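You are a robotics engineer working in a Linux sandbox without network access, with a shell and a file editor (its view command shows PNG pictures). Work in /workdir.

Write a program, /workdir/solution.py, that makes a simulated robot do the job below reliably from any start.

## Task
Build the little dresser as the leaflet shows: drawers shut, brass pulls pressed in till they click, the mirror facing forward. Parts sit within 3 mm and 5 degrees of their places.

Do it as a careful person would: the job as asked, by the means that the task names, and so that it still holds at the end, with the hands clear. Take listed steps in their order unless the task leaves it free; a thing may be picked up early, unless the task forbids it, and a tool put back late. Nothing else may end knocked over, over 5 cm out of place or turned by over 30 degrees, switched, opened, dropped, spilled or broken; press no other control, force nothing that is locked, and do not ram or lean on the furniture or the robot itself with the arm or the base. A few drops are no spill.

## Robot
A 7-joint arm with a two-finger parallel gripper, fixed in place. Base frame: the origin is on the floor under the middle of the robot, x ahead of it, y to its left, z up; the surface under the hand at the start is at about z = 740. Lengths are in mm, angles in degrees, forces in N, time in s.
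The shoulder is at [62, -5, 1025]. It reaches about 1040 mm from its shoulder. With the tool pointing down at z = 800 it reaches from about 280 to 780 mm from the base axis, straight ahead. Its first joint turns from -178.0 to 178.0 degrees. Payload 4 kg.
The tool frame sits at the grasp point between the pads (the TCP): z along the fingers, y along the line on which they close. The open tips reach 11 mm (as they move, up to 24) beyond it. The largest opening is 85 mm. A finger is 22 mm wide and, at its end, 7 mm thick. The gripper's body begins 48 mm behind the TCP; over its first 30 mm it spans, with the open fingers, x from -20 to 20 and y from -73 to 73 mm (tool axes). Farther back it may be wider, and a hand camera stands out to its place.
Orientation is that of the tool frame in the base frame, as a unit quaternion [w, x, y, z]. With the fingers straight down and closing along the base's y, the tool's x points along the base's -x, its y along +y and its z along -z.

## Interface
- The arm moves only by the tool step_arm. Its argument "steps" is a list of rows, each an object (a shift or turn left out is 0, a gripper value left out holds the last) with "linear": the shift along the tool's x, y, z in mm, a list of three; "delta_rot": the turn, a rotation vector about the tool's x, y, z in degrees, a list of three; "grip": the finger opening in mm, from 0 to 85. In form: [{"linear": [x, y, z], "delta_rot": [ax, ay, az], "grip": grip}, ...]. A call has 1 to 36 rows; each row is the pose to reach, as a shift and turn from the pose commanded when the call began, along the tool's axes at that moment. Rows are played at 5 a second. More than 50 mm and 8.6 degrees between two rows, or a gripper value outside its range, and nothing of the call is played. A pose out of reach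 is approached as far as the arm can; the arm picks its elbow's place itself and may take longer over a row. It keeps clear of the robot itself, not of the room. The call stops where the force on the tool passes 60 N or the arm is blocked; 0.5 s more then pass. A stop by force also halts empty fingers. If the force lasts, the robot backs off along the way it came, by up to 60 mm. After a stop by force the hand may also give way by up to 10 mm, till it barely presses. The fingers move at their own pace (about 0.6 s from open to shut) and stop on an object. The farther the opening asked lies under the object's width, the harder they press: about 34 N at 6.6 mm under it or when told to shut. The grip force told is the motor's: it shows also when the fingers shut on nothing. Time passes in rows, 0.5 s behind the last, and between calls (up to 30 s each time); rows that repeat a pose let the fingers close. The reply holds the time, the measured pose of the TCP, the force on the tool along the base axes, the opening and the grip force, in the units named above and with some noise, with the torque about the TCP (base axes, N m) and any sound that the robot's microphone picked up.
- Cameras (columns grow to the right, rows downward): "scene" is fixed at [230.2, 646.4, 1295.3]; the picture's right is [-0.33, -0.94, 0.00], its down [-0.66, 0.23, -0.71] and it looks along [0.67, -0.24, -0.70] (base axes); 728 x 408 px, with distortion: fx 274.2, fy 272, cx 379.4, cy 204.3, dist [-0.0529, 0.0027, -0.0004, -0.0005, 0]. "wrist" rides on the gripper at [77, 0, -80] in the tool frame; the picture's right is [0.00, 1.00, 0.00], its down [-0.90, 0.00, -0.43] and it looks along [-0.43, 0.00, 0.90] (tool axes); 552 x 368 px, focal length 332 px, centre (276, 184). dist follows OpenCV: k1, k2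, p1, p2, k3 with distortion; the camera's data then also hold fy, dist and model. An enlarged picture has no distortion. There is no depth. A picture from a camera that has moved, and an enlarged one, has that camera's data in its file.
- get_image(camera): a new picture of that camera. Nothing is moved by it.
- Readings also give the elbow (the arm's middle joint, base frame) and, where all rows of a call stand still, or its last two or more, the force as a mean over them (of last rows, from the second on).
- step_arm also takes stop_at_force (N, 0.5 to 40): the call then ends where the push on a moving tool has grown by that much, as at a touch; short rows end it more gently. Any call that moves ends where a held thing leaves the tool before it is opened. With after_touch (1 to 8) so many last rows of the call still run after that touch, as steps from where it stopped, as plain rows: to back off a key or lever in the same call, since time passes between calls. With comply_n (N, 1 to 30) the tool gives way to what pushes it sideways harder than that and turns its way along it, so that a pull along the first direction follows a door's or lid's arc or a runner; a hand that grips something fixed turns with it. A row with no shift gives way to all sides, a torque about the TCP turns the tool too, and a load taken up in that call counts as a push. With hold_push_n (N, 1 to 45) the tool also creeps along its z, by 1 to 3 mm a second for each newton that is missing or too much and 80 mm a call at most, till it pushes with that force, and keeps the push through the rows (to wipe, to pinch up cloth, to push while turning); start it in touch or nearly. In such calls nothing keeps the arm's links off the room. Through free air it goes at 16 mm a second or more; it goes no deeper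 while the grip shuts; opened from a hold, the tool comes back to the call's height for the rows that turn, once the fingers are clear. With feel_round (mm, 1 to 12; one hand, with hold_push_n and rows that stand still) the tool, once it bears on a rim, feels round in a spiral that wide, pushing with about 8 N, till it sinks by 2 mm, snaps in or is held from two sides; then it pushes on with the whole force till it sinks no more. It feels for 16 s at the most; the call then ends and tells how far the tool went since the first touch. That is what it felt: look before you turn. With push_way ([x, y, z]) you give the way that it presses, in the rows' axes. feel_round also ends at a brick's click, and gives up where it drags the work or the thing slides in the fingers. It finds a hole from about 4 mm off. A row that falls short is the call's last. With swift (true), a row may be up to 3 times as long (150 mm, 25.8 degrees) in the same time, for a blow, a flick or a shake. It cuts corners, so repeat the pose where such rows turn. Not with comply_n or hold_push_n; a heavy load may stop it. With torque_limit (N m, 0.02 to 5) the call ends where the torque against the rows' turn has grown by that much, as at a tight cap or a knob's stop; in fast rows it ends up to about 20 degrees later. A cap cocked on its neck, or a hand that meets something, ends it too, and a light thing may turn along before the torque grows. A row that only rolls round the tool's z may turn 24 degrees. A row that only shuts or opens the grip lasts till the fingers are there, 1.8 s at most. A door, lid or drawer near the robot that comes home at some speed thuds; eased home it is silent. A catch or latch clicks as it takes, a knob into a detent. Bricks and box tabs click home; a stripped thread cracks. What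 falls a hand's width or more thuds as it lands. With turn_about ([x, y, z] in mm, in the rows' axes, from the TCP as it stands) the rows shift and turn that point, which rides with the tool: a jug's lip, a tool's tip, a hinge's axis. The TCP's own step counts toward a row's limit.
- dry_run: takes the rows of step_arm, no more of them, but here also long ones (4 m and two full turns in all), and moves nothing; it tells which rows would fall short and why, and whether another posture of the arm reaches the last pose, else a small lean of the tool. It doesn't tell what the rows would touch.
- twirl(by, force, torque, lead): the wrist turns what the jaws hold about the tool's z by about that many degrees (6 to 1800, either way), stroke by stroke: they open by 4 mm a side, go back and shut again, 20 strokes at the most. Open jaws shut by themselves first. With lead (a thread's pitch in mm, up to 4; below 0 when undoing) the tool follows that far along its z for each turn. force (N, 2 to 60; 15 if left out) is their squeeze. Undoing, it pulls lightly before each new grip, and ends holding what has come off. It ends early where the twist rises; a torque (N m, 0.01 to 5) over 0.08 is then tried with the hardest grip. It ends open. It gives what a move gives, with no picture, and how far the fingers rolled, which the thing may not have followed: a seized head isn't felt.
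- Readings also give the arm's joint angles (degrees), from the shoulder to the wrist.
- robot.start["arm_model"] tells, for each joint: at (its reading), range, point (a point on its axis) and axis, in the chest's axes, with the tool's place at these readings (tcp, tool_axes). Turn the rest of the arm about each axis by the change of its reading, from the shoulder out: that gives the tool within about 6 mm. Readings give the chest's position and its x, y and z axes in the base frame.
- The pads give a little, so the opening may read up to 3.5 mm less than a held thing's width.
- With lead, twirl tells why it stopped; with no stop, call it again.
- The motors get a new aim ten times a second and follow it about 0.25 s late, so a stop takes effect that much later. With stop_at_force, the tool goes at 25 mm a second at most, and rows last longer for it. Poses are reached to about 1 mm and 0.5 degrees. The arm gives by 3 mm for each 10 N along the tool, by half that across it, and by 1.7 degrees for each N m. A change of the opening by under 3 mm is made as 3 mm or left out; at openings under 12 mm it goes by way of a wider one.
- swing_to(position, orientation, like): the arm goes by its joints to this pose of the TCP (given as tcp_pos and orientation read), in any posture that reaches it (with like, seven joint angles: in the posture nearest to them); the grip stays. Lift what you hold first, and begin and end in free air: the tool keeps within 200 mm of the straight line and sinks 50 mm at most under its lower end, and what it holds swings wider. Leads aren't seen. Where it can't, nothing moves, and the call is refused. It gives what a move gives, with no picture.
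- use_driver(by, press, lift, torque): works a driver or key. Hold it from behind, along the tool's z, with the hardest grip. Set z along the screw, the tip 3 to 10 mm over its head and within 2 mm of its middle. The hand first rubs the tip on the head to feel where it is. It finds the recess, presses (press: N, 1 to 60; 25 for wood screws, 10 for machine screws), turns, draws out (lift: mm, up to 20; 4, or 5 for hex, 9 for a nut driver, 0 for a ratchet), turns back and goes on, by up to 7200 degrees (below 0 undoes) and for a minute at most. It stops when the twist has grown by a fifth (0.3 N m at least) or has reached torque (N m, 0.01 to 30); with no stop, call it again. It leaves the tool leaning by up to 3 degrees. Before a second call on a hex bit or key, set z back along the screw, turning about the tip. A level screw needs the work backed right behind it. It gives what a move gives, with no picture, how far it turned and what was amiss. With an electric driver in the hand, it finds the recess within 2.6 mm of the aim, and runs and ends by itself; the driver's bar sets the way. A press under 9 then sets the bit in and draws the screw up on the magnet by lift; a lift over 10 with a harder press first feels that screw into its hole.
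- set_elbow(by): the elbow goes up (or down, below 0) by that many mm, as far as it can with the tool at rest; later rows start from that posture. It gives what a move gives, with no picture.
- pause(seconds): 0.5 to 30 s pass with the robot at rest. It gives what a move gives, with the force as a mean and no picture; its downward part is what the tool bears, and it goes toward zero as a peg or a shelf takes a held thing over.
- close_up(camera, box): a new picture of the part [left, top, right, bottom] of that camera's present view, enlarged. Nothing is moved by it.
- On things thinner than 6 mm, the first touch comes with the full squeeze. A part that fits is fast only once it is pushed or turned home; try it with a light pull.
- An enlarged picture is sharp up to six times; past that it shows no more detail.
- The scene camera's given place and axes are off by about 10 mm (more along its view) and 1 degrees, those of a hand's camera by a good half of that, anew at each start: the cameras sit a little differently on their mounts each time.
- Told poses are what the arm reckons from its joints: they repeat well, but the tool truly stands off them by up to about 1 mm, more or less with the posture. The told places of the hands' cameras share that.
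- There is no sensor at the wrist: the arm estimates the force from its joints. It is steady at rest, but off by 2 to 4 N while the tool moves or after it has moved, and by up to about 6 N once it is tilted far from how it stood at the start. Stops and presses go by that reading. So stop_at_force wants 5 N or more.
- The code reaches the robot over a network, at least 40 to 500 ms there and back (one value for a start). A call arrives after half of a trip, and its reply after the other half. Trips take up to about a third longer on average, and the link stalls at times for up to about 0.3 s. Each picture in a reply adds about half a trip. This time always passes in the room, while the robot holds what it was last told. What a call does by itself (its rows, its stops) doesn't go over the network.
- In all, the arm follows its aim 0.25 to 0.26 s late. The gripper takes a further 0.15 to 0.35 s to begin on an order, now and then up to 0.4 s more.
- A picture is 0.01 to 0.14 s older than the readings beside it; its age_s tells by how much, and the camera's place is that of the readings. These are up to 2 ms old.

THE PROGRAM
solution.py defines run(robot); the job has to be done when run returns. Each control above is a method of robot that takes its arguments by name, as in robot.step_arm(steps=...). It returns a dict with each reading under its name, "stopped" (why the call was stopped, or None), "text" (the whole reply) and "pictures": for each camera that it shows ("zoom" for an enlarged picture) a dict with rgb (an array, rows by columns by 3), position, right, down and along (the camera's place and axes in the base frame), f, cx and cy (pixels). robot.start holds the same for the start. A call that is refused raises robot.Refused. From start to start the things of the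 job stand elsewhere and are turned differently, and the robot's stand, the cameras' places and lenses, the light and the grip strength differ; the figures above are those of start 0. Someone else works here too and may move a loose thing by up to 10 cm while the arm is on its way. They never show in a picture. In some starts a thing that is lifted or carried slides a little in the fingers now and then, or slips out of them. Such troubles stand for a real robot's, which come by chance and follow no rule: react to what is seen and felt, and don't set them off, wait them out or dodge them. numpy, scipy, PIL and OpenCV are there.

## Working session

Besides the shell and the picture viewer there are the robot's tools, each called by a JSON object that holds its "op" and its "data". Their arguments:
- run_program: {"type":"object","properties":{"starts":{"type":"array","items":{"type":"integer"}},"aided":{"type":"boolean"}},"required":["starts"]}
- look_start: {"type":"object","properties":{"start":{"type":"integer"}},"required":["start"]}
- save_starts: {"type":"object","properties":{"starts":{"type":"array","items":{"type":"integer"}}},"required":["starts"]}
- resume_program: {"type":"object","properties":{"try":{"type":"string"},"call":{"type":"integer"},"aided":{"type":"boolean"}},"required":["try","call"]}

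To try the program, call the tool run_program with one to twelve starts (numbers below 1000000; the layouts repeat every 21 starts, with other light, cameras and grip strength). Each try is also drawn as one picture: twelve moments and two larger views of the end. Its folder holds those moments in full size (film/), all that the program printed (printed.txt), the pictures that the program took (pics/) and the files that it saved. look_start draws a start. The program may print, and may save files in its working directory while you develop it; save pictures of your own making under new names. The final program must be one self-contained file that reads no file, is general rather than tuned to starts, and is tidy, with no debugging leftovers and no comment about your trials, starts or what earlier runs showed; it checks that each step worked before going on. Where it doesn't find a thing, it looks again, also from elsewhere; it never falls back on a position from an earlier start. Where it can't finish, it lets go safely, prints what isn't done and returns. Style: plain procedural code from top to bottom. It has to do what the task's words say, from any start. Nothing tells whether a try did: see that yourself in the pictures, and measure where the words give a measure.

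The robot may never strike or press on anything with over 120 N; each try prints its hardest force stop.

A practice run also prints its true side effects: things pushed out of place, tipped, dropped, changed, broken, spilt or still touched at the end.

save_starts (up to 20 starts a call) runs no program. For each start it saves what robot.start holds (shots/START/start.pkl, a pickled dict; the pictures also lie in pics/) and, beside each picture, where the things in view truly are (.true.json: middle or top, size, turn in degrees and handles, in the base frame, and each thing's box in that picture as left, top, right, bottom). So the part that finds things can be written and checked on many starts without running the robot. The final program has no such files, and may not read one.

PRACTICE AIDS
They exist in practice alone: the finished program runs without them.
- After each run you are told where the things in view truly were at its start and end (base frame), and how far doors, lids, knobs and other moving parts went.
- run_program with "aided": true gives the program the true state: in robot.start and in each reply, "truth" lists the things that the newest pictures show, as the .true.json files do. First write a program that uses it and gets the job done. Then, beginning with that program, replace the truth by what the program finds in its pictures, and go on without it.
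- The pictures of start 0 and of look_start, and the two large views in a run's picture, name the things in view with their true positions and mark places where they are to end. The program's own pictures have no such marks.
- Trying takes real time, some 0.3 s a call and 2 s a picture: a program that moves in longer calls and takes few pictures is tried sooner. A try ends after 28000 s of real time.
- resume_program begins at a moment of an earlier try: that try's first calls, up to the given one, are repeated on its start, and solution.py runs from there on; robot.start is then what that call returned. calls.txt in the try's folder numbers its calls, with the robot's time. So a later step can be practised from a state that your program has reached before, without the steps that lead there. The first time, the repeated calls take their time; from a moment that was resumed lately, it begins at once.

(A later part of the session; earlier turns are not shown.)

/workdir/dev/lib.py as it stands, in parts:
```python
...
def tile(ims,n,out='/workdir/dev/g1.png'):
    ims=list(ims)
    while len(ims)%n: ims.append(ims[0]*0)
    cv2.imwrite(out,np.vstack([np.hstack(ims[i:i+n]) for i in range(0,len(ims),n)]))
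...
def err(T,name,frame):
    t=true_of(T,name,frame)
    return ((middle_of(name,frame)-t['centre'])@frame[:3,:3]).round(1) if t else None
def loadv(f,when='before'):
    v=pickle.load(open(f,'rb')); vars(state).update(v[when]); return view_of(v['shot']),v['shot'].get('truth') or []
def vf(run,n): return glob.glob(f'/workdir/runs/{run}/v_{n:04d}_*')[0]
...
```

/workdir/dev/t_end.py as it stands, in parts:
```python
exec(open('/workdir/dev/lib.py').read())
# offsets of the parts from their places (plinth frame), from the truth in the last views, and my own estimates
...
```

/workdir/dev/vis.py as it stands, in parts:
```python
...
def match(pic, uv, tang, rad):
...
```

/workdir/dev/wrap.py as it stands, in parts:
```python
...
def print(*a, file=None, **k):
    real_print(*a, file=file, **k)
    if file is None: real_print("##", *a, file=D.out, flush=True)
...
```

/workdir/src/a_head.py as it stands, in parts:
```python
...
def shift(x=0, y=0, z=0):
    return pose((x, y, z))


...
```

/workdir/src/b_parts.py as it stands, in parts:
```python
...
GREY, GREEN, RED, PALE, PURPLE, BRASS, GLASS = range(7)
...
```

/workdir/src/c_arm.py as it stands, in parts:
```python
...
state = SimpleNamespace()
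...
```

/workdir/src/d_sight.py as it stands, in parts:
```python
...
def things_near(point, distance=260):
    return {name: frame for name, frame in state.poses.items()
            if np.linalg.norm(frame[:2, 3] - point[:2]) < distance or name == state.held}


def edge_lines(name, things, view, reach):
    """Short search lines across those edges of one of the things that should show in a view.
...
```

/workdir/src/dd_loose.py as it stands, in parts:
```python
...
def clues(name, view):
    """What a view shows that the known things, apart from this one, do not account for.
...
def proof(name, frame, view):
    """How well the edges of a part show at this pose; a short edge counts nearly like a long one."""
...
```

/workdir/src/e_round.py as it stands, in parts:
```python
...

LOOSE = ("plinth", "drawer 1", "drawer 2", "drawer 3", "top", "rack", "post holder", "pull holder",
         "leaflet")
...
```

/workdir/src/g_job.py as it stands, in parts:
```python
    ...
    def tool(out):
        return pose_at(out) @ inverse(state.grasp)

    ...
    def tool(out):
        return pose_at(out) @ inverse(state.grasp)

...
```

```bash
cd /workdir; f(){ awk "/^== $2/,0" runs/024_start$1/trace.txt | grep -v " swing \| g60\|views_from\|let_go\| take \|resser" | cut -c1-140 | head -$3; echo; }; for s in 112 106 111 113; do f $s "mirror" 17; done
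```

```text
== mirror from call 461, real 2031 s
-- plan #461 mirror -2 w8 tool [-18.   0. 100.   0. 175.   0.]  0s
 v467 rack refine 0.92/604 0.2 -0.0 -0.6 -0.1 -0.1 -0.0 e 0.8 -1.0 -0.6 -0.1
 v468 mirror _stock 0.85/406 1.4 -0.6 -0.0 -0.6 0.0 -0.1 e 0.4 -0.8 -0.7 -0.2
 v480 mirror t_held 0.90/175 -1.2 -0.3 0.1 -0.2 0.3 -0.0 e 2.1 0.5 -1.1 0.4
 #481 put_in [ 3.2 -0.3 28.6] at [532.3, 147.6, 1099.9] F [ 0 -2  2] w 8.0  
 v483 mirror t_held 0.85/183 -1.2 -0.4 0.1 -0.2 0.7 0.1 e 1.8 -0.1 -1.5 0.2
 #484 put_in [ 5.6  0.3 56.4] at [533.0, 148.1, 1042.9] F [0 0 2] w 8.0  
 v486 mirror t_held 0.90/162 -1.1 -0.2 0.1 0.0 0.2 -0.1 e 2.8 0.1 -0.9 -0.1
 #487 put_in [-0.3 -0.1  1.7] at [532.2, 147.9, 1041.4] F [ 1 -2  1] w 8.0  
 #488 wriggle [ 0.6 -0.1  5. ] at [532.1, 148.2, 1036.3] F [ 0 -1  2] w 8.0  
 #489 wriggle [0.1 0.5 1.4] at [532.6, 147.5, 1035.0] F [ 2 -1  2] w 8.0  
!#490 push_home [ 1.  -0.4 12.1] at [532.4, 147.9, 1025.1] F [ 1 -2  7] w 8.0  
 v492 mirror t_held 0.79/132 -1.1 -0.4 0.1 0.0 0.0 0.2 e 1.9 0.1 -1.2 -0.2
!#493 push_home [ 0.2 -0.1  2.9] at [532.5, 148.4, 1025.0] F [ 0 -3 12] w 8.0  
 v496 mirror check 0.67/145 -1.4 -0.9 -0.1 -0.7 -0.1 0.1 e 2.6 -0.3 -1.9 -0.5
   placed mirror [ 1.27  1.18 -0.65 -0.97  0.34 -0.04]

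== mirror from call 1047, real 4189 s
-- plan #1047 mirror -1 w8 tool [  9.   0. 100. 180.   0.   0.]  0s
 v1054 rack refine 0.94/627 0.2 0.2 -0.4 -0.2 -0.0 0.1 e 0.7 0.4 -0.4 -0.3
 v1055 mirror _stock 0.89/436 0.1 -1.1 -0.1 -0.8 -0.0 0.2 e 0.6 -0.7 -0.5 -0.1
 v1066 mirror t_held 0.96/207 0.0 -0.1 -0.3 0.2 0.4 0.0 e -1.0 1.5 -10.5 0.3
-- slid mirror [-1.2  0.   9.5  0.  -0.1 -0. ]
 #1067 put_in [ 1.2  0.5 20.1] at [456.4, 22.6, 1108.8] F [0 1 0] w 8.1  
 v1069 mirror t_held 0.96/205 0.1 -0.1 -0.4 0.4 0.3 0.1 e -1.0 1.6 -9.6 0.2
 #1070 put_in [-0.1  0.1 56.1] at [457.2, 22.7, 1052.8] F [1 1 1] w 8.1  
 v1072 mirror t_held 0.98/192 0.1 -0.0 -0.3 0.5 0.2 0.2 e -1.2 1.8 -10.4 -0.6 tilt 1
 #1073 put_in [ 0.3 -0.4  2.5] at [457.0, 22.8, 1050.4] F [0 1 1] w 8.1  
 #1074 wriggle [-0.2 -0.1  5. ] at [457.3, 22.9, 1044.9] F [0 1 0] w 8.1  
 #1075 wriggle [-0.  -0.1  1.4] at [456.6, 22.5, 1043.8] F [0 1 0] w 8.1  
 #1076 push_home [ 0.1  0.  12.1] at [456.9, 22.4, 1031.6] F [0 1 2] w 8.1  
 v1078 mirror t_held 0.88/164 0.1 -0.1 -0.5 0.3 0.2 0.2 e -1.3 1.3 -9.7 -0.7 tilt 1
 #1079 push_home [ 0.6 -0.4  0.9] at [456.8, 23.5, 1031.5] F [0 1 2] w 8.1  
 v1082 mirror check 0.89/130 1.1 0.4 -0.4 0.6 -0.1 -0.3 e -0.2 1.7 -2.4 -0.7

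== mirror from call 504, real 2192 s
-- plan #504 mirror -1 w8 tool [  0.   0. 100.   0. 175.   0.]  0s
 v510 rack refine 0.98/539 0.1 -0.6 0.3 0.1 -0.2 0.0 e 0.6 0.2 0.3 -0.4
 v511 mirror _stock 0.93/390 0.7 0.2 -0.0 0.1 0.1 -0.1 e 0.9 -0.8 -0.0 -0.5
!#519 put_in swing_to at [546.2, 45.2, 1128.2] F [-4  2  0] w 8.0  
!#520 put_in pause at [545.9, 45.2, 1128.9] F [-5  2  0] w 8.0  
 v522 mirror t_held 0.90/223 -0.8 -0.1 -0.2 0.1 0.0 -0.0 e 1.1 0.6 -1.6 0.2
-- slid mirror [ 0.6  0.   6.1  0.  -0.2  0. ]
 #523 put_in [ 2.8 -0.4 23.1] at [547.0, 45.2, 1105.7] F [-1  2  0] w 8.0  
 v525 mirror t_held 0.90/223 -0.7 -0.0 -0.0 0.1 -0.1 -0.1 e 1.1 1.6 -2.0 0.3
 #526 put_in [ 5.3 -0.4 55.8] at [547.0, 45.5, 1049.1] F [-2 -2  0] w 8.0  
 v528 mirror t_held 0.91/225 -0.6 -0.1 -0.0 0.1 0.4 -0.1 e 0.3 1.0 -1.5 0.3
 #529 put_in [-0.5 -0.1  2.2] at [546.3, 45.4, 1047.3] F [-2  0  0] w 8.0  
 #530 wriggle [ 0.6 -0.   5. ] at [546.7, 45.8, 1041.7] F [-3  1  0] w 8.0  
 #531 wriggle [0.1 0.2 1.4] at [546.6, 45.6, 1040.4] F [-3  0 -2] w 8.0  
 #532 push_home [ 0.9 -0.2 12.1] at [546.8, 45.7, 1029.8] F [-3  1  4] w 8.0  
 v534 mirror t_held 0.84/192 -0.9 -0.4 -0.0 0.3 0.0 0.3 e 1.2 0.1 -1.4 -0.7

== mirror from call 433, real 1809 s
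-- plan #433 mirror -1 w8 tool [  9.   0. 100. 180.   0.   0.]  0s
 v438 rack refine 0.93/613 -0.1 0.0 0.1 -0.1 -0.1 0.0 e 0.2 0.1 0.1 0.3
 v439 mirror _stock 0.92/382 0.1 0.5 -0.0 0.4 -0.0 -0.1 e -0.2 0.5 -0.0 0.2
 v450 mirror t_held 0.90/178 -1.0 0.0 0.0 0.2 0.4 0.1 e -0.8 0.4 -1.0 -0.3
 #451 put_in [ 1.2  0.6 30.1] at [579.2, 95.5, 1100.4] F [ 2 -1  0] w 8.0  
 v453 mirror t_held 0.93/183 -0.8 0.1 0.2 0.2 1.0 0.1 e -0.3 0.1 -0.7 0.2 tilt 1
 #454 put_in [ 1.  -0.9 56.2] at [579.4, 96.5, 1044.2] F [3 0 1] w 8.0  
 v456 mirror t_held 0.96/188 -0.6 0.0 0.1 -0.0 0.5 0.1 e -0.2 -0.6 -0.6 0.2 tilt 1
 #457 put_in [-0.6  0.7  2.3] at [578.7, 95.8, 1042.1] F [3 1 1] w 8.0  
 #458 wriggle [-0.1 -0.   5. ] at [578.9, 96.3, 1036.7] F [ 3 -1  0] w 8.0  
!#459 wriggle [ 0.  -0.1  1.4] at [579.1, 96.1, 1035.3] F [ 4  0 -1] w 8.0  
!#460 push_home [ 0.3  0.1 12.1] at [579.1, 96.2, 1026.0] F [2 1 5] w 8.0  
 v462 mirror t_held 0.86/154 -0.2 -0.1 0.1 -0.2 0.1 0.1 e -0.8 -0.6 -0.8 0.0
!#463 push_home [-0.5  0.6  3.6] at [579.0, 96.1, 1025.9] F [ 3  1 11] w 8.0  
 v466 mirror check 0.85/150 0.2 -0.1 0.0 -0.3 -0.2 0.0 e -1.5 -0.4 -1.7 -0.1
   placed mirror [ 1.02 -0.1  -0.43 -0.11 -0.02 -0.53]
```

```bash
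cd /workdir; export OMP_NUM_THREADS=1; cat > dev/t2.py <<'EOF'
exec(open('/workdir/dev/lib.py').read())
ims=[]
for run,n,nm in (('024_start106',1065,'mirror'),('024_start106',176,'drawer 1')):
    v,T=loadv(vf(run,n),'after'); F=v.tool@state.grasp; e=err(T,nm,F); print(e)
    for G in (F,F@shift(*-e)):
        it={**things_near(G[:3,3]),nm:G}; l=edge_lines(nm,it,v,5)
        im=cv2.resize((255*(v.rgb[:,:,::-1]/255.)**.75).astype(np.uint8),None,fx=1.5,fy=1.5,interpolation=cv2.INTER_CUBIC)
        for q in l.pixels: cv2.circle(im,tuple(np.rint(((q+.5)*1.5-.5)*8).astype(int)),8,(255,255,0),-1,cv2.LINE_AA,3)
        ims.append(im); print(proof(nm,G,v))
tile(ims,2)
EOF
python3 dev/t2.py
```

```text
[ -1.    1.5 -10.5]
7.739561366093581
-3.3413710043395795
[-1.4  1.2  5.1]
9.053181561419356
-1.595847432640844
```

View /workdir/dev/g1.png

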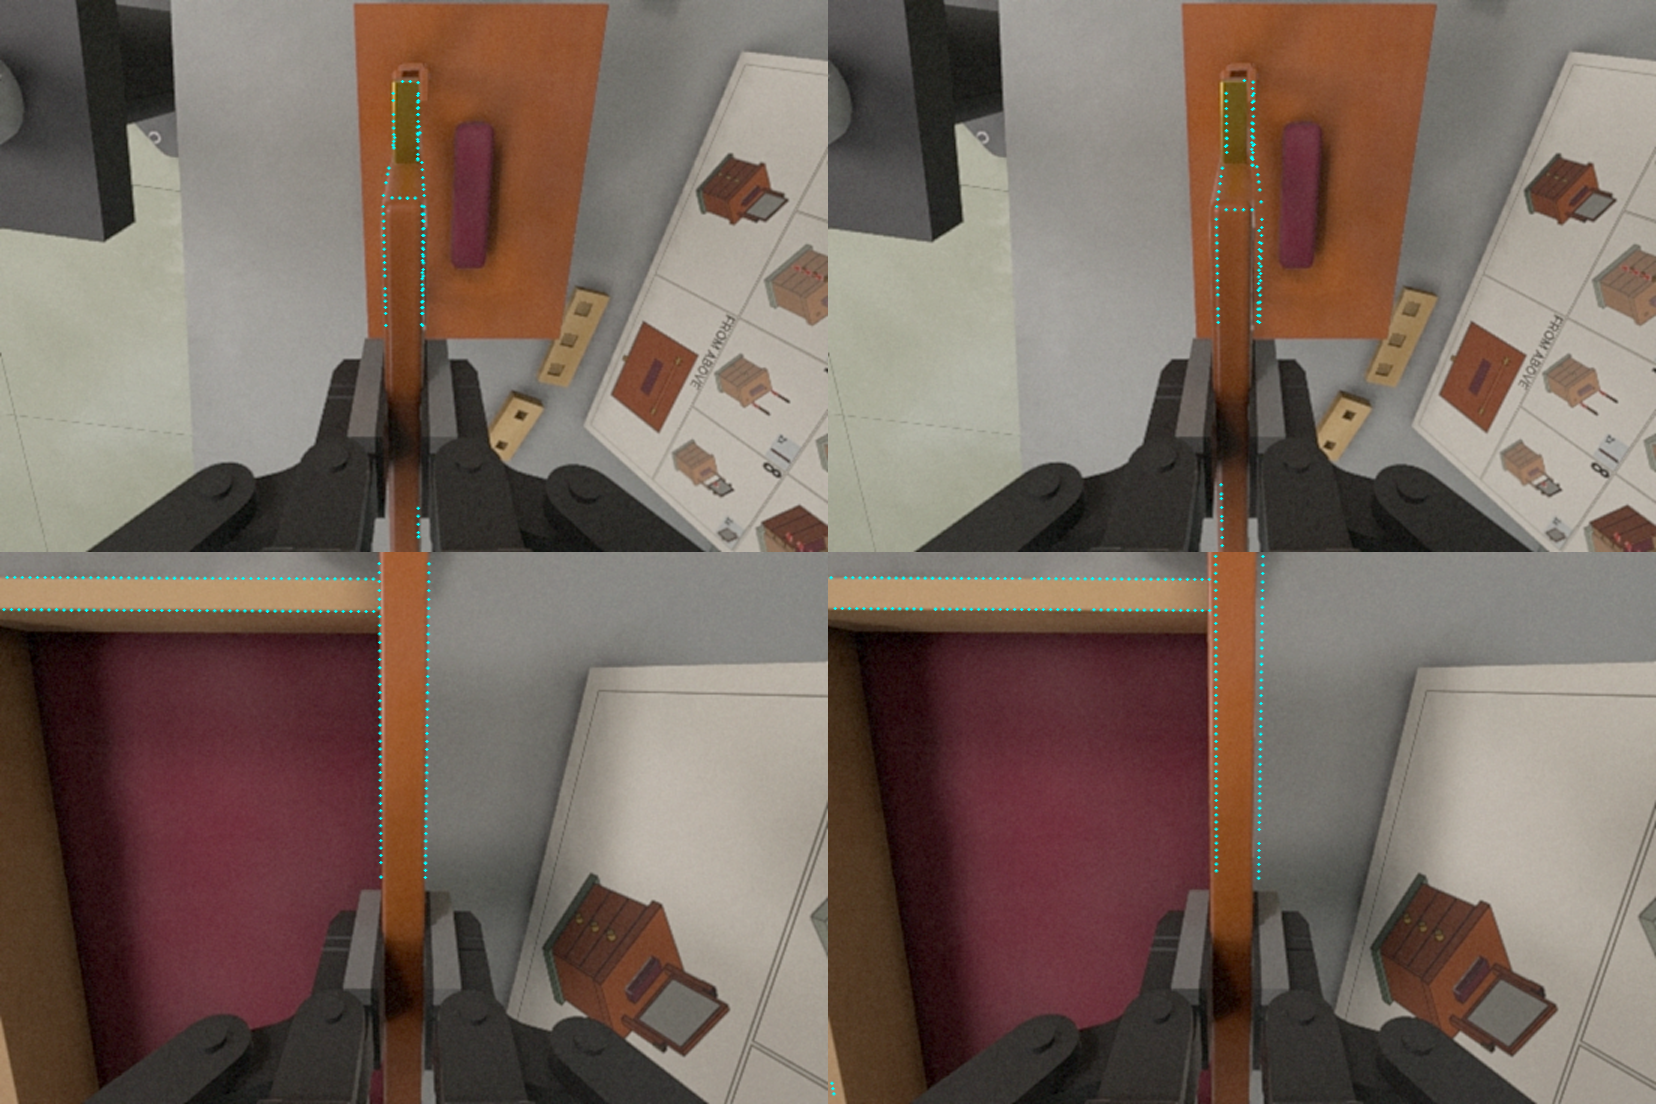

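```bash
cd /workdir; f(){ awk "/^== $2/,/placed/" runs/024_start$1/trace.txt | grep -v " swing \| g60\|views_from\|let_go\| take \|resser\|wriggle" | cut -c1-130 | head -$3; echo; }; for s in 110 111 114; do f $s "drawer 1" 22; done; f 111 "pull 1" 40 | tail -22
```

```text
== drawer 1 from call 148, real 850 s
-- plan #148 drawer 1 -8 w9 tool [   0.   -4.   35.   -0. -165.   -0.]  0s
 v160 drawer 1 refine 0.92/416 -0.1 -0.1 -0.1 -0.1 -0.1 0.0 e 0.6 0.1 -0.3 0.1
!#169 put_in swing_to at [505.5, -180.4, 858.5] F [-3 -1 -4] w 8.8  
!#170 put_in pause at [505.6, -180.4, 858.9] F [-3  0 -4] w 8.8  
 v171 drawer 1 t_held 0.97/215 0.6 -0.1 0.0 0.4 -0.3 0.1 e -0.4 -1.7 -0.6 0.4
 #172 put_in [-16.    0.1  58. ] at [505.7, -180.4, 798.4] F [ 1 -1 -1] w 8.8  
 v173 drawer 1 t_held 0.97/214 0.5 0.1 0.1 0.6 0.1 -0.0 e -0.8 -1.3 -0.4 0.0
 #174 put_in [ 0.   2.2 -0.4] at [506.1, -178.6, 799.1] F [ 1  0 -1] w 8.8  
!#175 push_home [ 0.  65.7  0.7] at [499.4, -168.7, 799.5] F [ 1  0 -2] w 9.1 stopped in row 10: touch 
 #176 put_in [ -0.  -13.6  -0.1] at [506.4, -180.6, 799.2] F [ 0  1 -3] w 9.1  
 v177 drawer 1 t_held 0.97/212 0.4 0.1 0.1 0.4 -0.0 0.3 e -0.2 -1.6 -0.1 -0.1 tilt 91
 #178 put_in [0.1 2.7 0.2] at [505.5, -178.7, 798.9] F [-1  1 -2] w 9.1  
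!#181 push_home [-0.5 65.4  0.9] at [474.2, -113.3, 799.3] F [-2 -1 -4] w 8.8  
!#182 push_home [-0.5 37.7  0.5] at [458.8, -79.7, 798.3] F [ 1 -4 -3] w 9.1  
 v185 drawer 1 check 0.98/339 -0.3 -0.0 0.3 -0.5 -0.1 -0.1 e -0.4 -0.7 -0.7 0.2
   placed drawer 1 [-0.22 -0.03  0.47 -0.4   0.21 -0.09]

== drawer 1 from call 151, real 803 s
-- plan #151 drawer 1 -8 w9 tool [   0.   -4.   35.   -0. -165.   -0.]  0s
 v162 drawer 1 refine 0.94/366 -0.8 -0.8 0.3 -0.2 -0.1 -0.1 e 0.1 0.6 0.1 0.5
 v174 drawer 1 t_held 0.98/167 -0.8 0.1 0.1 0.5 0.1 -0.0 e -0.0 0.4 3.3 0.5
 #175 put_in [-14.2  -0.6  57.4] at [575.8, 252.0, 799.9] F [-1  0 -1] w 9.0  
 v176 drawer 1 t_held 0.98/170 -0.9 0.1 0.1 0.7 0.3 -0.2 e -0.3 1.2 2.1 0.3 tilt 91
 #177 put_in [-0.4  2.   0.5] at [575.0, 249.5, 799.8] F [-3  0 -2] w 9.0  
!#178 push_home [ 0.2 65.7  0.8] at [567.2, 191.0, 800.6] F [-3 -1  2] w 9.0 stopped in row 31: touch 
 #179 put_in [ -0.2 -60.8  -0.7] at [575.6, 253.2, 799.6] F [-2 -2  0] w 9.0  
 v180 drawer 1 t_held 0.99/167 -0.8 0.0 0.1 0.0 0.1 -0.2 e 0.1 0.7 3.1 0.0 tilt 91
 #181 put_in [0.  3.6 0.2] at [575.3, 249.9, 800.0] F [-2  1  1] w 9.0  
!#184 push_home [-0.  65.4  0.5] at [570.9, 214.4, 800.8] F [0 2 1] w 9.0 stopped in row 16: touch 
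 #185 put_in [ -0.1 -36.9  -0. ] at [576.0, 251.4, 800.4] F [-3  1 -3] w 9.0  
 v186 drawer 1 t_held 0.98/167 -0.8 -0.0 0.1 0.4 0.2 -0.2 e -0.5 1.2 2.3 -0.1
 #187 put_in [-1.4  1.8  2.4] at [575.7, 251.5, 799.0] F [-2  4  1] w 9.3  
!#189 push_home [ 0.1 66.   1.6] at [568.9, 200.3, 800.2] F [-4  1  0] w 9.0 stopped in row 27: touch 
 #190 put_in [ -0.1 -51.4  -0.3] at [576.6, 251.7, 799.9] F [-1 -1 -3] w 9.0  
 v191 drawer 1 t_held 0.99/167 -0.8 0.0 0.1 0.4 0.3 -0.1 e -0.2 1.2 2.0 0.7
 #192 put_in [-0.5  2.1 -1. ] at [575.0, 250.5, 800.8] F [ 0 -1 -2] w 9.0  
!#195 push_home [-0.1 65.4  0.9] at [565.2, 178.7, 801.1] F [-2  2 -4] w 9.0  
 #196 push_home [-0.2 37.7  0.4] at [560.7, 143.4, 800.9] F [ 1  3 -2] w 9.0  
 v199 drawer 1 check 0.88/291 -0.4 0.2 -0.1 -0.2 -0.1 0.0 e -1.3 1.0 -0.6 0.3

== drawer 1 from call 149, real 833 s
-- plan #149 drawer 1 -8 w9 tool [   0.   -4.   35.   -0. -165.   -0.]  0s
 v160 drawer 1 refine 0.93/361 -0.9 -0.4 0.5 -0.2 -0.1 -0.0 e -0.4 -0.7 0.4 0.1
 v174 drawer 1 t_held 0.97/166 0.3 0.1 0.0 0.3 -0.1 -0.0 e -0.4 -0.2 -0.4 0.4
 #175 put_in [-16.1   0.   57.7] at [618.3, 17.6, 799.1] F [0 2 0] w 8.8  
 v176 drawer 1 t_held 0.96/169 -0.3 0.0 0.1 -1.0 -0.2 -0.0 e 0.5 0.3 3.2 -0.5
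 #177 put_in [0.4 2.2 0.5] at [616.6, 17.3, 799.8] F [1 2 2] w 9.1  
!#178 push_home [ 0.  65.7 -1.2] at [579.3, 7.1, 799.7] F [-1  1  1] w 8.8 stopped in row 22: touch 
 #179 put_in [ -0.  -40.6   0.7] at [619.2, 18.3, 799.4] F [-2  0  2] w 9.1  
 v180 drawer 1 t_held 0.97/168 -0.3 -0.0 0.1 -1.0 -0.3 -0.2 e -0.1 0.3 2.8 -0.3
 #181 put_in [0.5 3.2 0.9] at [617.5, 17.3, 799.8] F [1 3 2] w 9.1  
!#184 push_home [ 0.  65.4 -0.8] at [552.6, -1.6, 799.2] F [0 1 3] w 9.1 stopped in row 32: touch 
!#185 put_in [ -0.2 -68.5   1.2] at [617.9, 16.1, 798.5] F [-4  0  4] w 9.1  
 v186 drawer 1 t_held 0.98/168 -0.2 -0.1 0.1 -1.0 -0.2 -0.2 e -0.0 0.4 1.8 0.3
!#187 put_in [-1.4  1.5  1. ] at [618.0, 16.4, 798.9] F [-1  0  6] w 9.1  
!#190 push_home [ 0.  65.4 -0.7] at [592.8, 9.1, 799.8] F [-2  0 -1] w 8.8 stopped in row 13: touch 
 #191 put_in [ -0.1 -26.6   0.5] at [618.7, 17.1, 800.0] F [-2  0  0] w 8.8  
 v192 drawer 1 t_held 0.98/167 -0.2 -0.0 0.1 -0.8 -0.0 -0.1 e -0.1 0.6 1.7 0.2 tilt 89
 #193 put_in [-0.4  2.3 -0.2] at [617.0, 16.4, 800.1] F [-1  0 -2] w 8.8  
 #196 push_home [-0.1 65.4 -0.5] at [547.5, -3.1, 800.3] F [ 1  2 -3] w 8.8  
!#197 push_home [-0.2 37.7 -0.4] at [512.8, -12.3, 799.8] F [ 5  3 -1] w 8.8  
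 v200 drawer 1 check 0.95/280 -0.2 -0.1 -0.1 -0.2 -0.0 -0.1 e 0.0 0.2 -0.8 -0.4

-- plan #308 pull 1 -18 w16 tool [   0.  -22.   20. -112.  112.   28.]  0s
 v313 fit_pull 0.10 [-1.4 -0.7 -0.   0.  -0.   0.3] e -0.5 -1.1 0.0 0.5
   brass 0.98
 v313 pull 1 True e -0.5 -1.1 0.0 0.5
!#322 put_in swing_to at [568.0, 198.1, 801.9] F [-4  1  0] w 16.0  
!#323 put_in pause at [568.1, 198.2, 802.4] F [-4  1  0] w 16.0  
!#325 put_in [-15.   -1.2   8.4] at [564.0, 181.5, 801.7] F [-4  0 -1] w 16.0  
 v327 pull_slip -0.35 e -0.5 -0.9 1.5 0.5 tilt 85
 #328 put_in [-2.   0.5  0.4] at [564.7, 179.3, 802.3] F [-4 -1 -2] w 16.0  
!#329 press_home [-9.7  0.   5.2] at [563.6, 178.1, 803.2] F [-3  0 -1] w 16.0 stopped in row 8: touch 
!#330 put_in [ 2.5  0.  -1.3] at [564.5, 180.5, 802.7] F [-4  1  0] w 16.0  
!#332 put_in [-0.9 -0.6  0.7] at [563.7, 179.0, 802.8] F [-4  1  1] w 16.0  
!#335 press_home [-3.8 -0.7  2.8] at [563.0, 177.4, 804.4] F [ 0 12  0] w 16.0  
!#336 put_in [ 2.7  0.  -1.4] at [563.1, 177.5, 804.3] F [-1  9  0] w 16.0  
!#338 put_in [ 2.8 -0.1  2. ] at [563.3, 178.3, 801.9] F [-2  8  2] w 16.0  
!#340 press_home [-9.1 -0.3  5.4] at [563.1, 178.1, 801.4] F [-3  1 -1] w 16.0 stopped in row 6: touch 
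!#341 put_in [ 2.  -0.  -1.1] at [563.7, 179.8, 802.0] F [-4  0 -1] w 16.0  
!#343 put_in [-1.5 -1.  -1.2] at [562.9, 179.2, 803.2] F [-4  0 -1] w 16.0  
!#346 press_home [-3.8 -0.7  2.8] at [561.8, 170.2, 803.5] F [ 0  4 -2] w 16.0  {'heard': 'snap'}
   brass 0.64
   placed pull 1 [ 0.12 -0.2  -0.22 -0.02 -0.16  0.  ]
```

```bash
cd /workdir; python3 - <<'EOF'
import re,glob,collections,numpy as np
np.set_printoptions(precision=1,suppress=True,linewidth=200)
d=collections.defaultdict(list)
for f in sorted(glob.glob('runs/024_*/trace.txt')):
    step=None;seen=set();slid=False
    L=open(f).read().splitlines()
    for i,l in enumerate(L):
        if l.startswith('-- plan'): seen=set()
        m=re.match(r' v\d+ (.*) t_held (\S+) .* e (\S+) (\S+) (\S+)',l)
        if m and m.group(1) not in seen:
            seen.add(m.group(1)); d[m.group(1).rstrip(' 123')].append(f"{m.group(5)}{'s' if L[i+1].startswith('-- slid') else ''}")
for k,v in d.items(): print(k,' '.join(v))
EOF
```

```text
right side -4.8s -1.8 -0.7 -1.4 -1.3 -2.2s -0.8 -0.8 -0.7 0.6 -0.1 1.4
left side -0.7 -0.7 -0.4 -2.1 -0.0 -2.8s -0.8 -1.2 -0.4 -0.6 0.9 2.0
back -1.7 -1.0 -0.5 -2.9 -1.0 -0.3 -0.4 -0.8 -0.6 0.2 -0.6 0.7
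drawer -2.1 -1.1 -1.1 5.1 -0.4 -1.4 -1.5s -0.8 -1.5 -1.8s -1.5 -2.5 -2.7 -2.8 -3.0 -1.3 0.1 -0.3 -0.6 -1.0 -0.6 3.3 1.0 0.9 0.0 0.4 -1.2 0.4 0.1 -0.7 -0.4 -0.4 3.5 -0.3 -0.1 -0.6 1.3 0.9 1.8
top -0.6 -1.4s -0.7 -2.8 -1.2 -1.3 -1.0s -0.8 -0.6 0.1 0.0 0.9
post -0.8 -1.7 -1.1 -1.0 -0.9 -0.9 -0.3 -1.4 -1.2 -0.6 -1.1 -0.6 -1.1 -0.8
mirror -10.5s -0.7 -0.9 -6.8s -1.6s -1.1 -1.0
```

```bash
cd /workdir; export OMP_NUM_THREADS=1; cat > dev/t2.py <<'EOF'
exec(open('/workdir/dev/lib.py').read())
ims=[]
for run,n,nm in (('024_start114',450,'pull 2'),('024_start114',458,'pull 2'),('024_start115',376,'pull 3'),('024_start106',392,'pull 1'),('024_start105',409,'pull 3'),('024_start108',380,'pull 3')):
    fs=sorted(glob.glob(f'/workdir/runs/{run}/v_*'))
    f=min(fs,key=lambda f:abs(int(f.split('/v_')[1][:4])-n)); v,T=loadv(f); c=clues(nm,v)
    g=lambda a: cv2.cvtColor(np.uint8(np.clip(a,0,1)*255),cv2.COLOR_GRAY2BGR)
    ims+=[np.uint8(255*(v.rgb[:,:,::-1]/255)**.75),g(v.colours[...,BRASS]),g(c.colours[...,BRASS])]
tile([cv2.resize(i,None,fx=.8,fy=.8,interpolation=cv2.INTER_AREA) for i in ims],3)
EOF
python3 dev/t2.py
```

```text
(no output)
```

View /workdir/dev/g1.png

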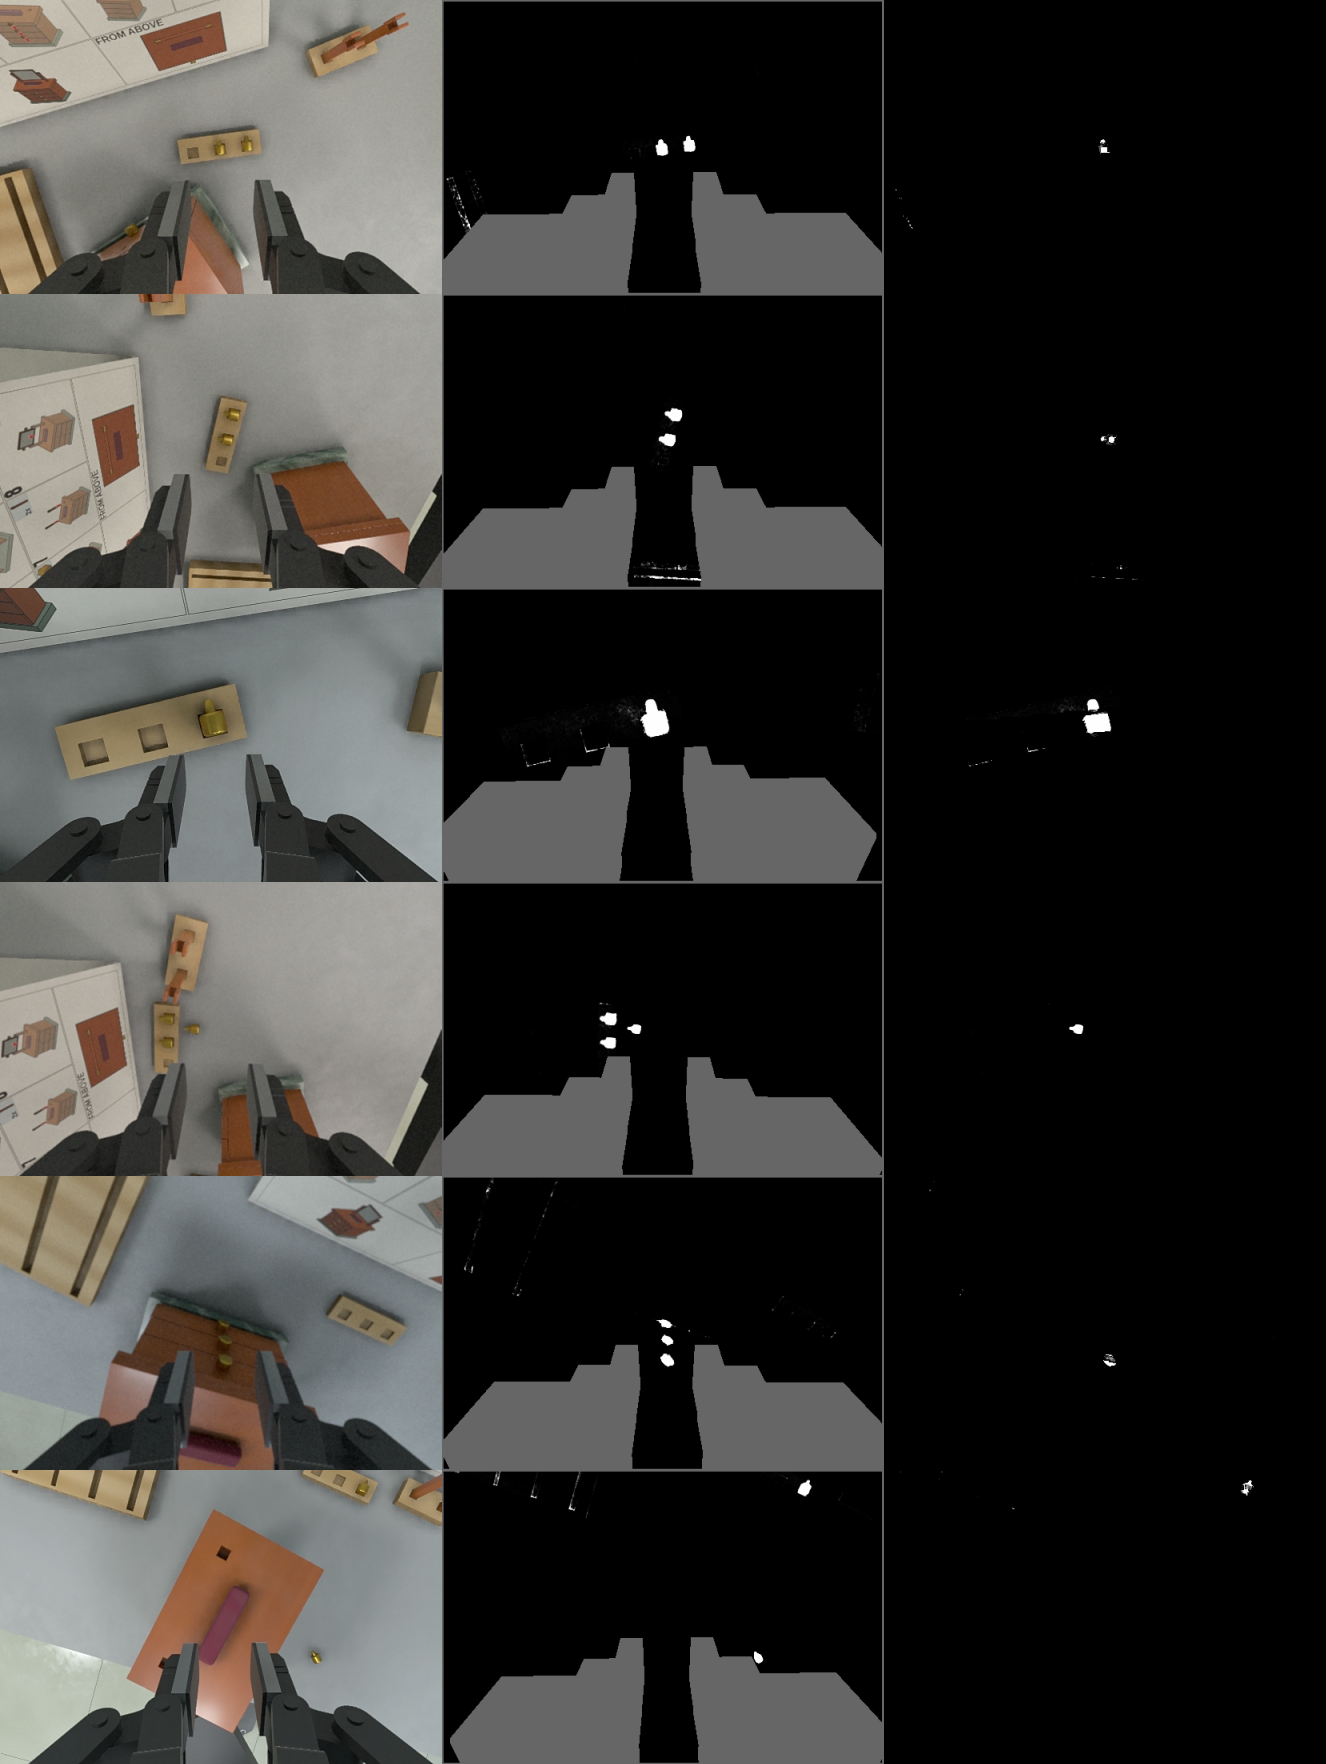

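```bash
cd /workdir && wc -l src/*.py && cat src/a_head.py src/b_parts.py
```

```text
   72 src/a_head.py
  107 src/b_parts.py
  302 src/c_arm.py
  414 src/d_sight.py
  221 src/dd_loose.py
  153 src/e_round.py
  399 src/f_plan.py
  430 src/g_job.py
 2098 total
"""Builds the little dresser from its kit, step by step as the leaflet shows.

Every thing of the kit has a model made of boxes.  The hand camera finds the things by their
colours and measures them by their edges; the same boxes keep the arm's ways clear.
Lengths are in mm, angles in degrees, forces in N.  A pose is a 4x4 matrix.
"""
from copy import deepcopy
from functools import cache
from itertools import product
from types import SimpleNamespace

import cv2
import numpy as np
from scipy.optimize import least_squares
from scipy.spatial.transform import Rotation


class Trouble(Exception):
    """A step could not be done."""


# ---------------------------------------------------------------- poses

def pose(shift=(0, 0, 0), turn=(0, 0, 0)):
    """The pose with this shift and rotation vector."""
    result = np.eye(4)
    result[:3, :3] = cv2.Rodrigues(np.radians(np.asarray(turn, float)))[0]
    result[:3, 3] = shift
    return result


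def shift(x=0, y=0, z=0):
    return pose((x, y, z))


def turn(x=0, y=0, z=0):
    return pose(turn=(x, y, z))


def inverse(frame):
    return np.linalg.inv(frame)


def apply(frame, points):
    return np.asarray(points, float) @ frame[:3, :3].T + frame[:3, 3]


def offset(start, end):
    """The shift and rotation vector, in the axes of `start`, that lead from there to `end`."""
    step = inverse(start) @ end
    return np.r_[step[:3, 3], Rotation.from_matrix(step[:3, :3]).as_rotvec(degrees=True)]


def moved(frame, by):
    return frame @ pose(by[:3], by[3:])


def apart(start, end):
    """The distance and the angle between two poses."""
    by = offset(start, end)
    return np.linalg.norm(by[:3]), np.linalg.norm(by[3:])


def bearing(vector):
    return np.degrees(np.arctan2(vector[1], vector[0]))


def downward(heading=0, lean=0):
    """Fingers down, the camera's side towards `heading`, the tips swung that way by `lean`."""
    return turn(z=heading) @ turn(x=180) @ turn(y=lean)


# ---------------------------------------------------------------- the kit

GREY, GREEN, RED, PALE, PURPLE, BRASS, GLASS = range(7)


def block(x0, x1, y0, y1, z0, z1, colour, holes=()):
    """A box less its holes, as rows of x0, x1, y0, y1, z0, z1 and colour."""
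    boxes = [[*sorted((x0, x1)), *sorted((y0, y1)), z0, z1, colour]]
    for hole in holes:
        hole = np.sort(np.reshape(hole, (3, 2))).ravel()
        rest = []
        for box in boxes:
            if any(hole[i] >= box[i + 1] or hole[i + 1] <= box[i] for i in (0, 2, 4)):
                rest.append(box)
                continue
            for i in (4, 2, 0):
                if hole[i] > box[i]:
                    rest.append(box[:i + 1] + [hole[i]] + box[i + 2:])
                    box[i] = hole[i]
                if hole[i + 1] < box[i + 1]:
                    rest.append(box[:i] + [hole[i + 1]] + box[i + 1:])
                    box[i + 1] = hole[i + 1]
        boxes = rest
    return boxes


def rod(radius, y0, y1, colour):
    """A round rod along y, as a stack of boxes."""
    levels = radius * np.array([-1, -0.82, -0.45, 0.45, 0.82, 1])
    return [[-half, half, y0, y1, low, high, colour] for low, high, half
            in zip(levels, levels[1:], radius * np.array([0.4, 0.77, 1, 0.77, 0.4]))]


def side_panel(inward):
    return (block(-5, 5, -56, 64, 0, 128, RED, [(0, 6 * inward, 50.3, 57.3, -1, 129)])
            + block(-5, 5, -48, 48, -14, 0, RED) + block(-5, 5, -38, 38, 128, 133, RED)
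            + block(-3, 3, -36, 36, 133, 135, RED)
            + block(5 * inward, 12 * inward, -53.5, 47, 37, 42, PALE)
            + block(5 * inward, 12 * inward, -53.5, 47, 79, 84, PALE))


# In a part's own frame x runs along the dresser's width, y to its back and z up.
BOXES = {kind: np.array(boxes, float) for kind, boxes in {
    "plinth": block(-108, 108, -70, 70, -20, 0, GREEN,
                    [(x - 5.5, x + 5.5, -48.5, 48.5, -15, 1) for x in (-90.25, 90.25)]),
    "left side": side_panel(1),
    "right side": side_panel(-1),
    "back": block(-89.5, 89.5, -3, 3, 0, 127, PALE),
    "drawer": block(-93.7, 93.7, -9, 0, 0, 40, RED) + block(-78, 78, 0, 97, 0, 4, PURPLE)
    + block(-84, 84, 0, 103, 0, 32.4, PALE, [(-78, 78, -1, 97, -1, 33)]),
    "top": block(-105.8, 105.8, -69, 69, 0, 20, RED,
                 [(x - 6.5, x + 6.5, 30.5, 43.5, 8, 21) for x in (-70, 70)])
    + block(-43, 43, -11, 11, 20, 36, PURPLE),
    "pull": rod(8, -14, 0, BRASS) + block(-2.7, 2.7, 0, 8, -2.7, 2.7, BRASS),
    "post": block(-4.7, 4.7, -4.7, 4.7, 0, 1.5, RED) + block(-6, 6, -6, 6, 1.5, 78, RED)
    + block(-6, 6, -7.5, 7.5, 78, 98, RED, [(-7, 7, -3.5, 3.5, 84, 99)]),
    "mirror": block(-61, 61, -4, 4, 0, 100, RED, [(-53, 53, -5, -3, 8, 92)])
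    + block(-53, 53, -4, -3, 8, 92, GLASS)
    + block(-79, -61, -3, 3, 56, 68, BRASS) + block(61, 79, -3, 3, 56, 68, BRASS),
    "rack": block(-120, 120, -98, 98, 0, 20, PALE,
                  [(x - half, x + half, -93, 93, 6, 21)
                   for x, half in ((96, 5.85), (32, 5.85), (-32, 4), (-96, 5))]),
    "post holder": block(-45, 45, -20, 20, 0, 16, PALE,
                         [(x - 6.9, x + 6.9, -6.9, 6.9, 4, 17) for x in (-25, 25)]),
    "pull holder": block(-60, 60, -18, 18, 0, 12, PALE,
                         [(x - 8.35, x + 8.35, -12, 3.3, 7, 13) for x in (-40, 0, 40)]),
    "leaflet": block(-210, 210, 0, 12, 0, 297, GREY) + block(50, 148, -1, 0, 18, 83, RED)
    + block(-128, -78, -1, 0, 22, 65, RED) + block(-185, -120, -1, 0, 210, 238, GREEN),
}.items()}

# How the things that stand free rest on the table.
RESTING = {"plinth": shift(z=22), "leaflet": shift(z=7) @ turn(x=-30)}

# Where the parts wait in their stands, and where they go on the plinth.
STOCK = {
    "rack": {"right side": shift(96, -2, 20), "left side": shift(32, -2, 20),
             "back": pose((-32, 0, 6), (0, 0, 90)), "mirror": pose((-96, 0, 6), (0, 0, 90))},
    "post holder": {"post 1": shift(-25, 0, 4), "post 2": shift(25, 0, 4)},
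    "pull holder": {"pull 1": shift(-40, 3, 15), "pull 2": shift(0, 3, 15),
                    "pull 3": shift(40, 3, 15)},
}
LEVELS = (0, 42, 84)
PLACES = {"plinth": np.eye(4), "left side": shift(x=-90.25), "right side": shift(x=90.25),
          "back": shift(y=53.8), "top": shift(z=128), "mirror": shift(0, 37, 164),
          "post 1": shift(-70, 37, 136), "post 2": shift(70, 37, 136),
          **{f"drawer {i + 1}": shift(0, -56, z) for i, z in enumerate(LEVELS)},
          **{f"pull {i + 1}": shift(0, -65, z + 20.6) for i, z in enumerate(LEVELS)}}


def kind_of(name):
    return name.rstrip(" 123")


def boxes_of(name):
    return BOXES[kind_of(name)]


def corners_of(name, frame=np.eye(4)):
    """The corners of a thing's bounding box."""
    boxes = boxes_of(name)
    return apply(frame, list(product(*zip(boxes[:, 0:6:2].min(0), boxes[:, 1:6:2].max(0)))))


def middle_of(name, frame=np.eye(4)):
    return corners_of(name, frame).mean(0)
```

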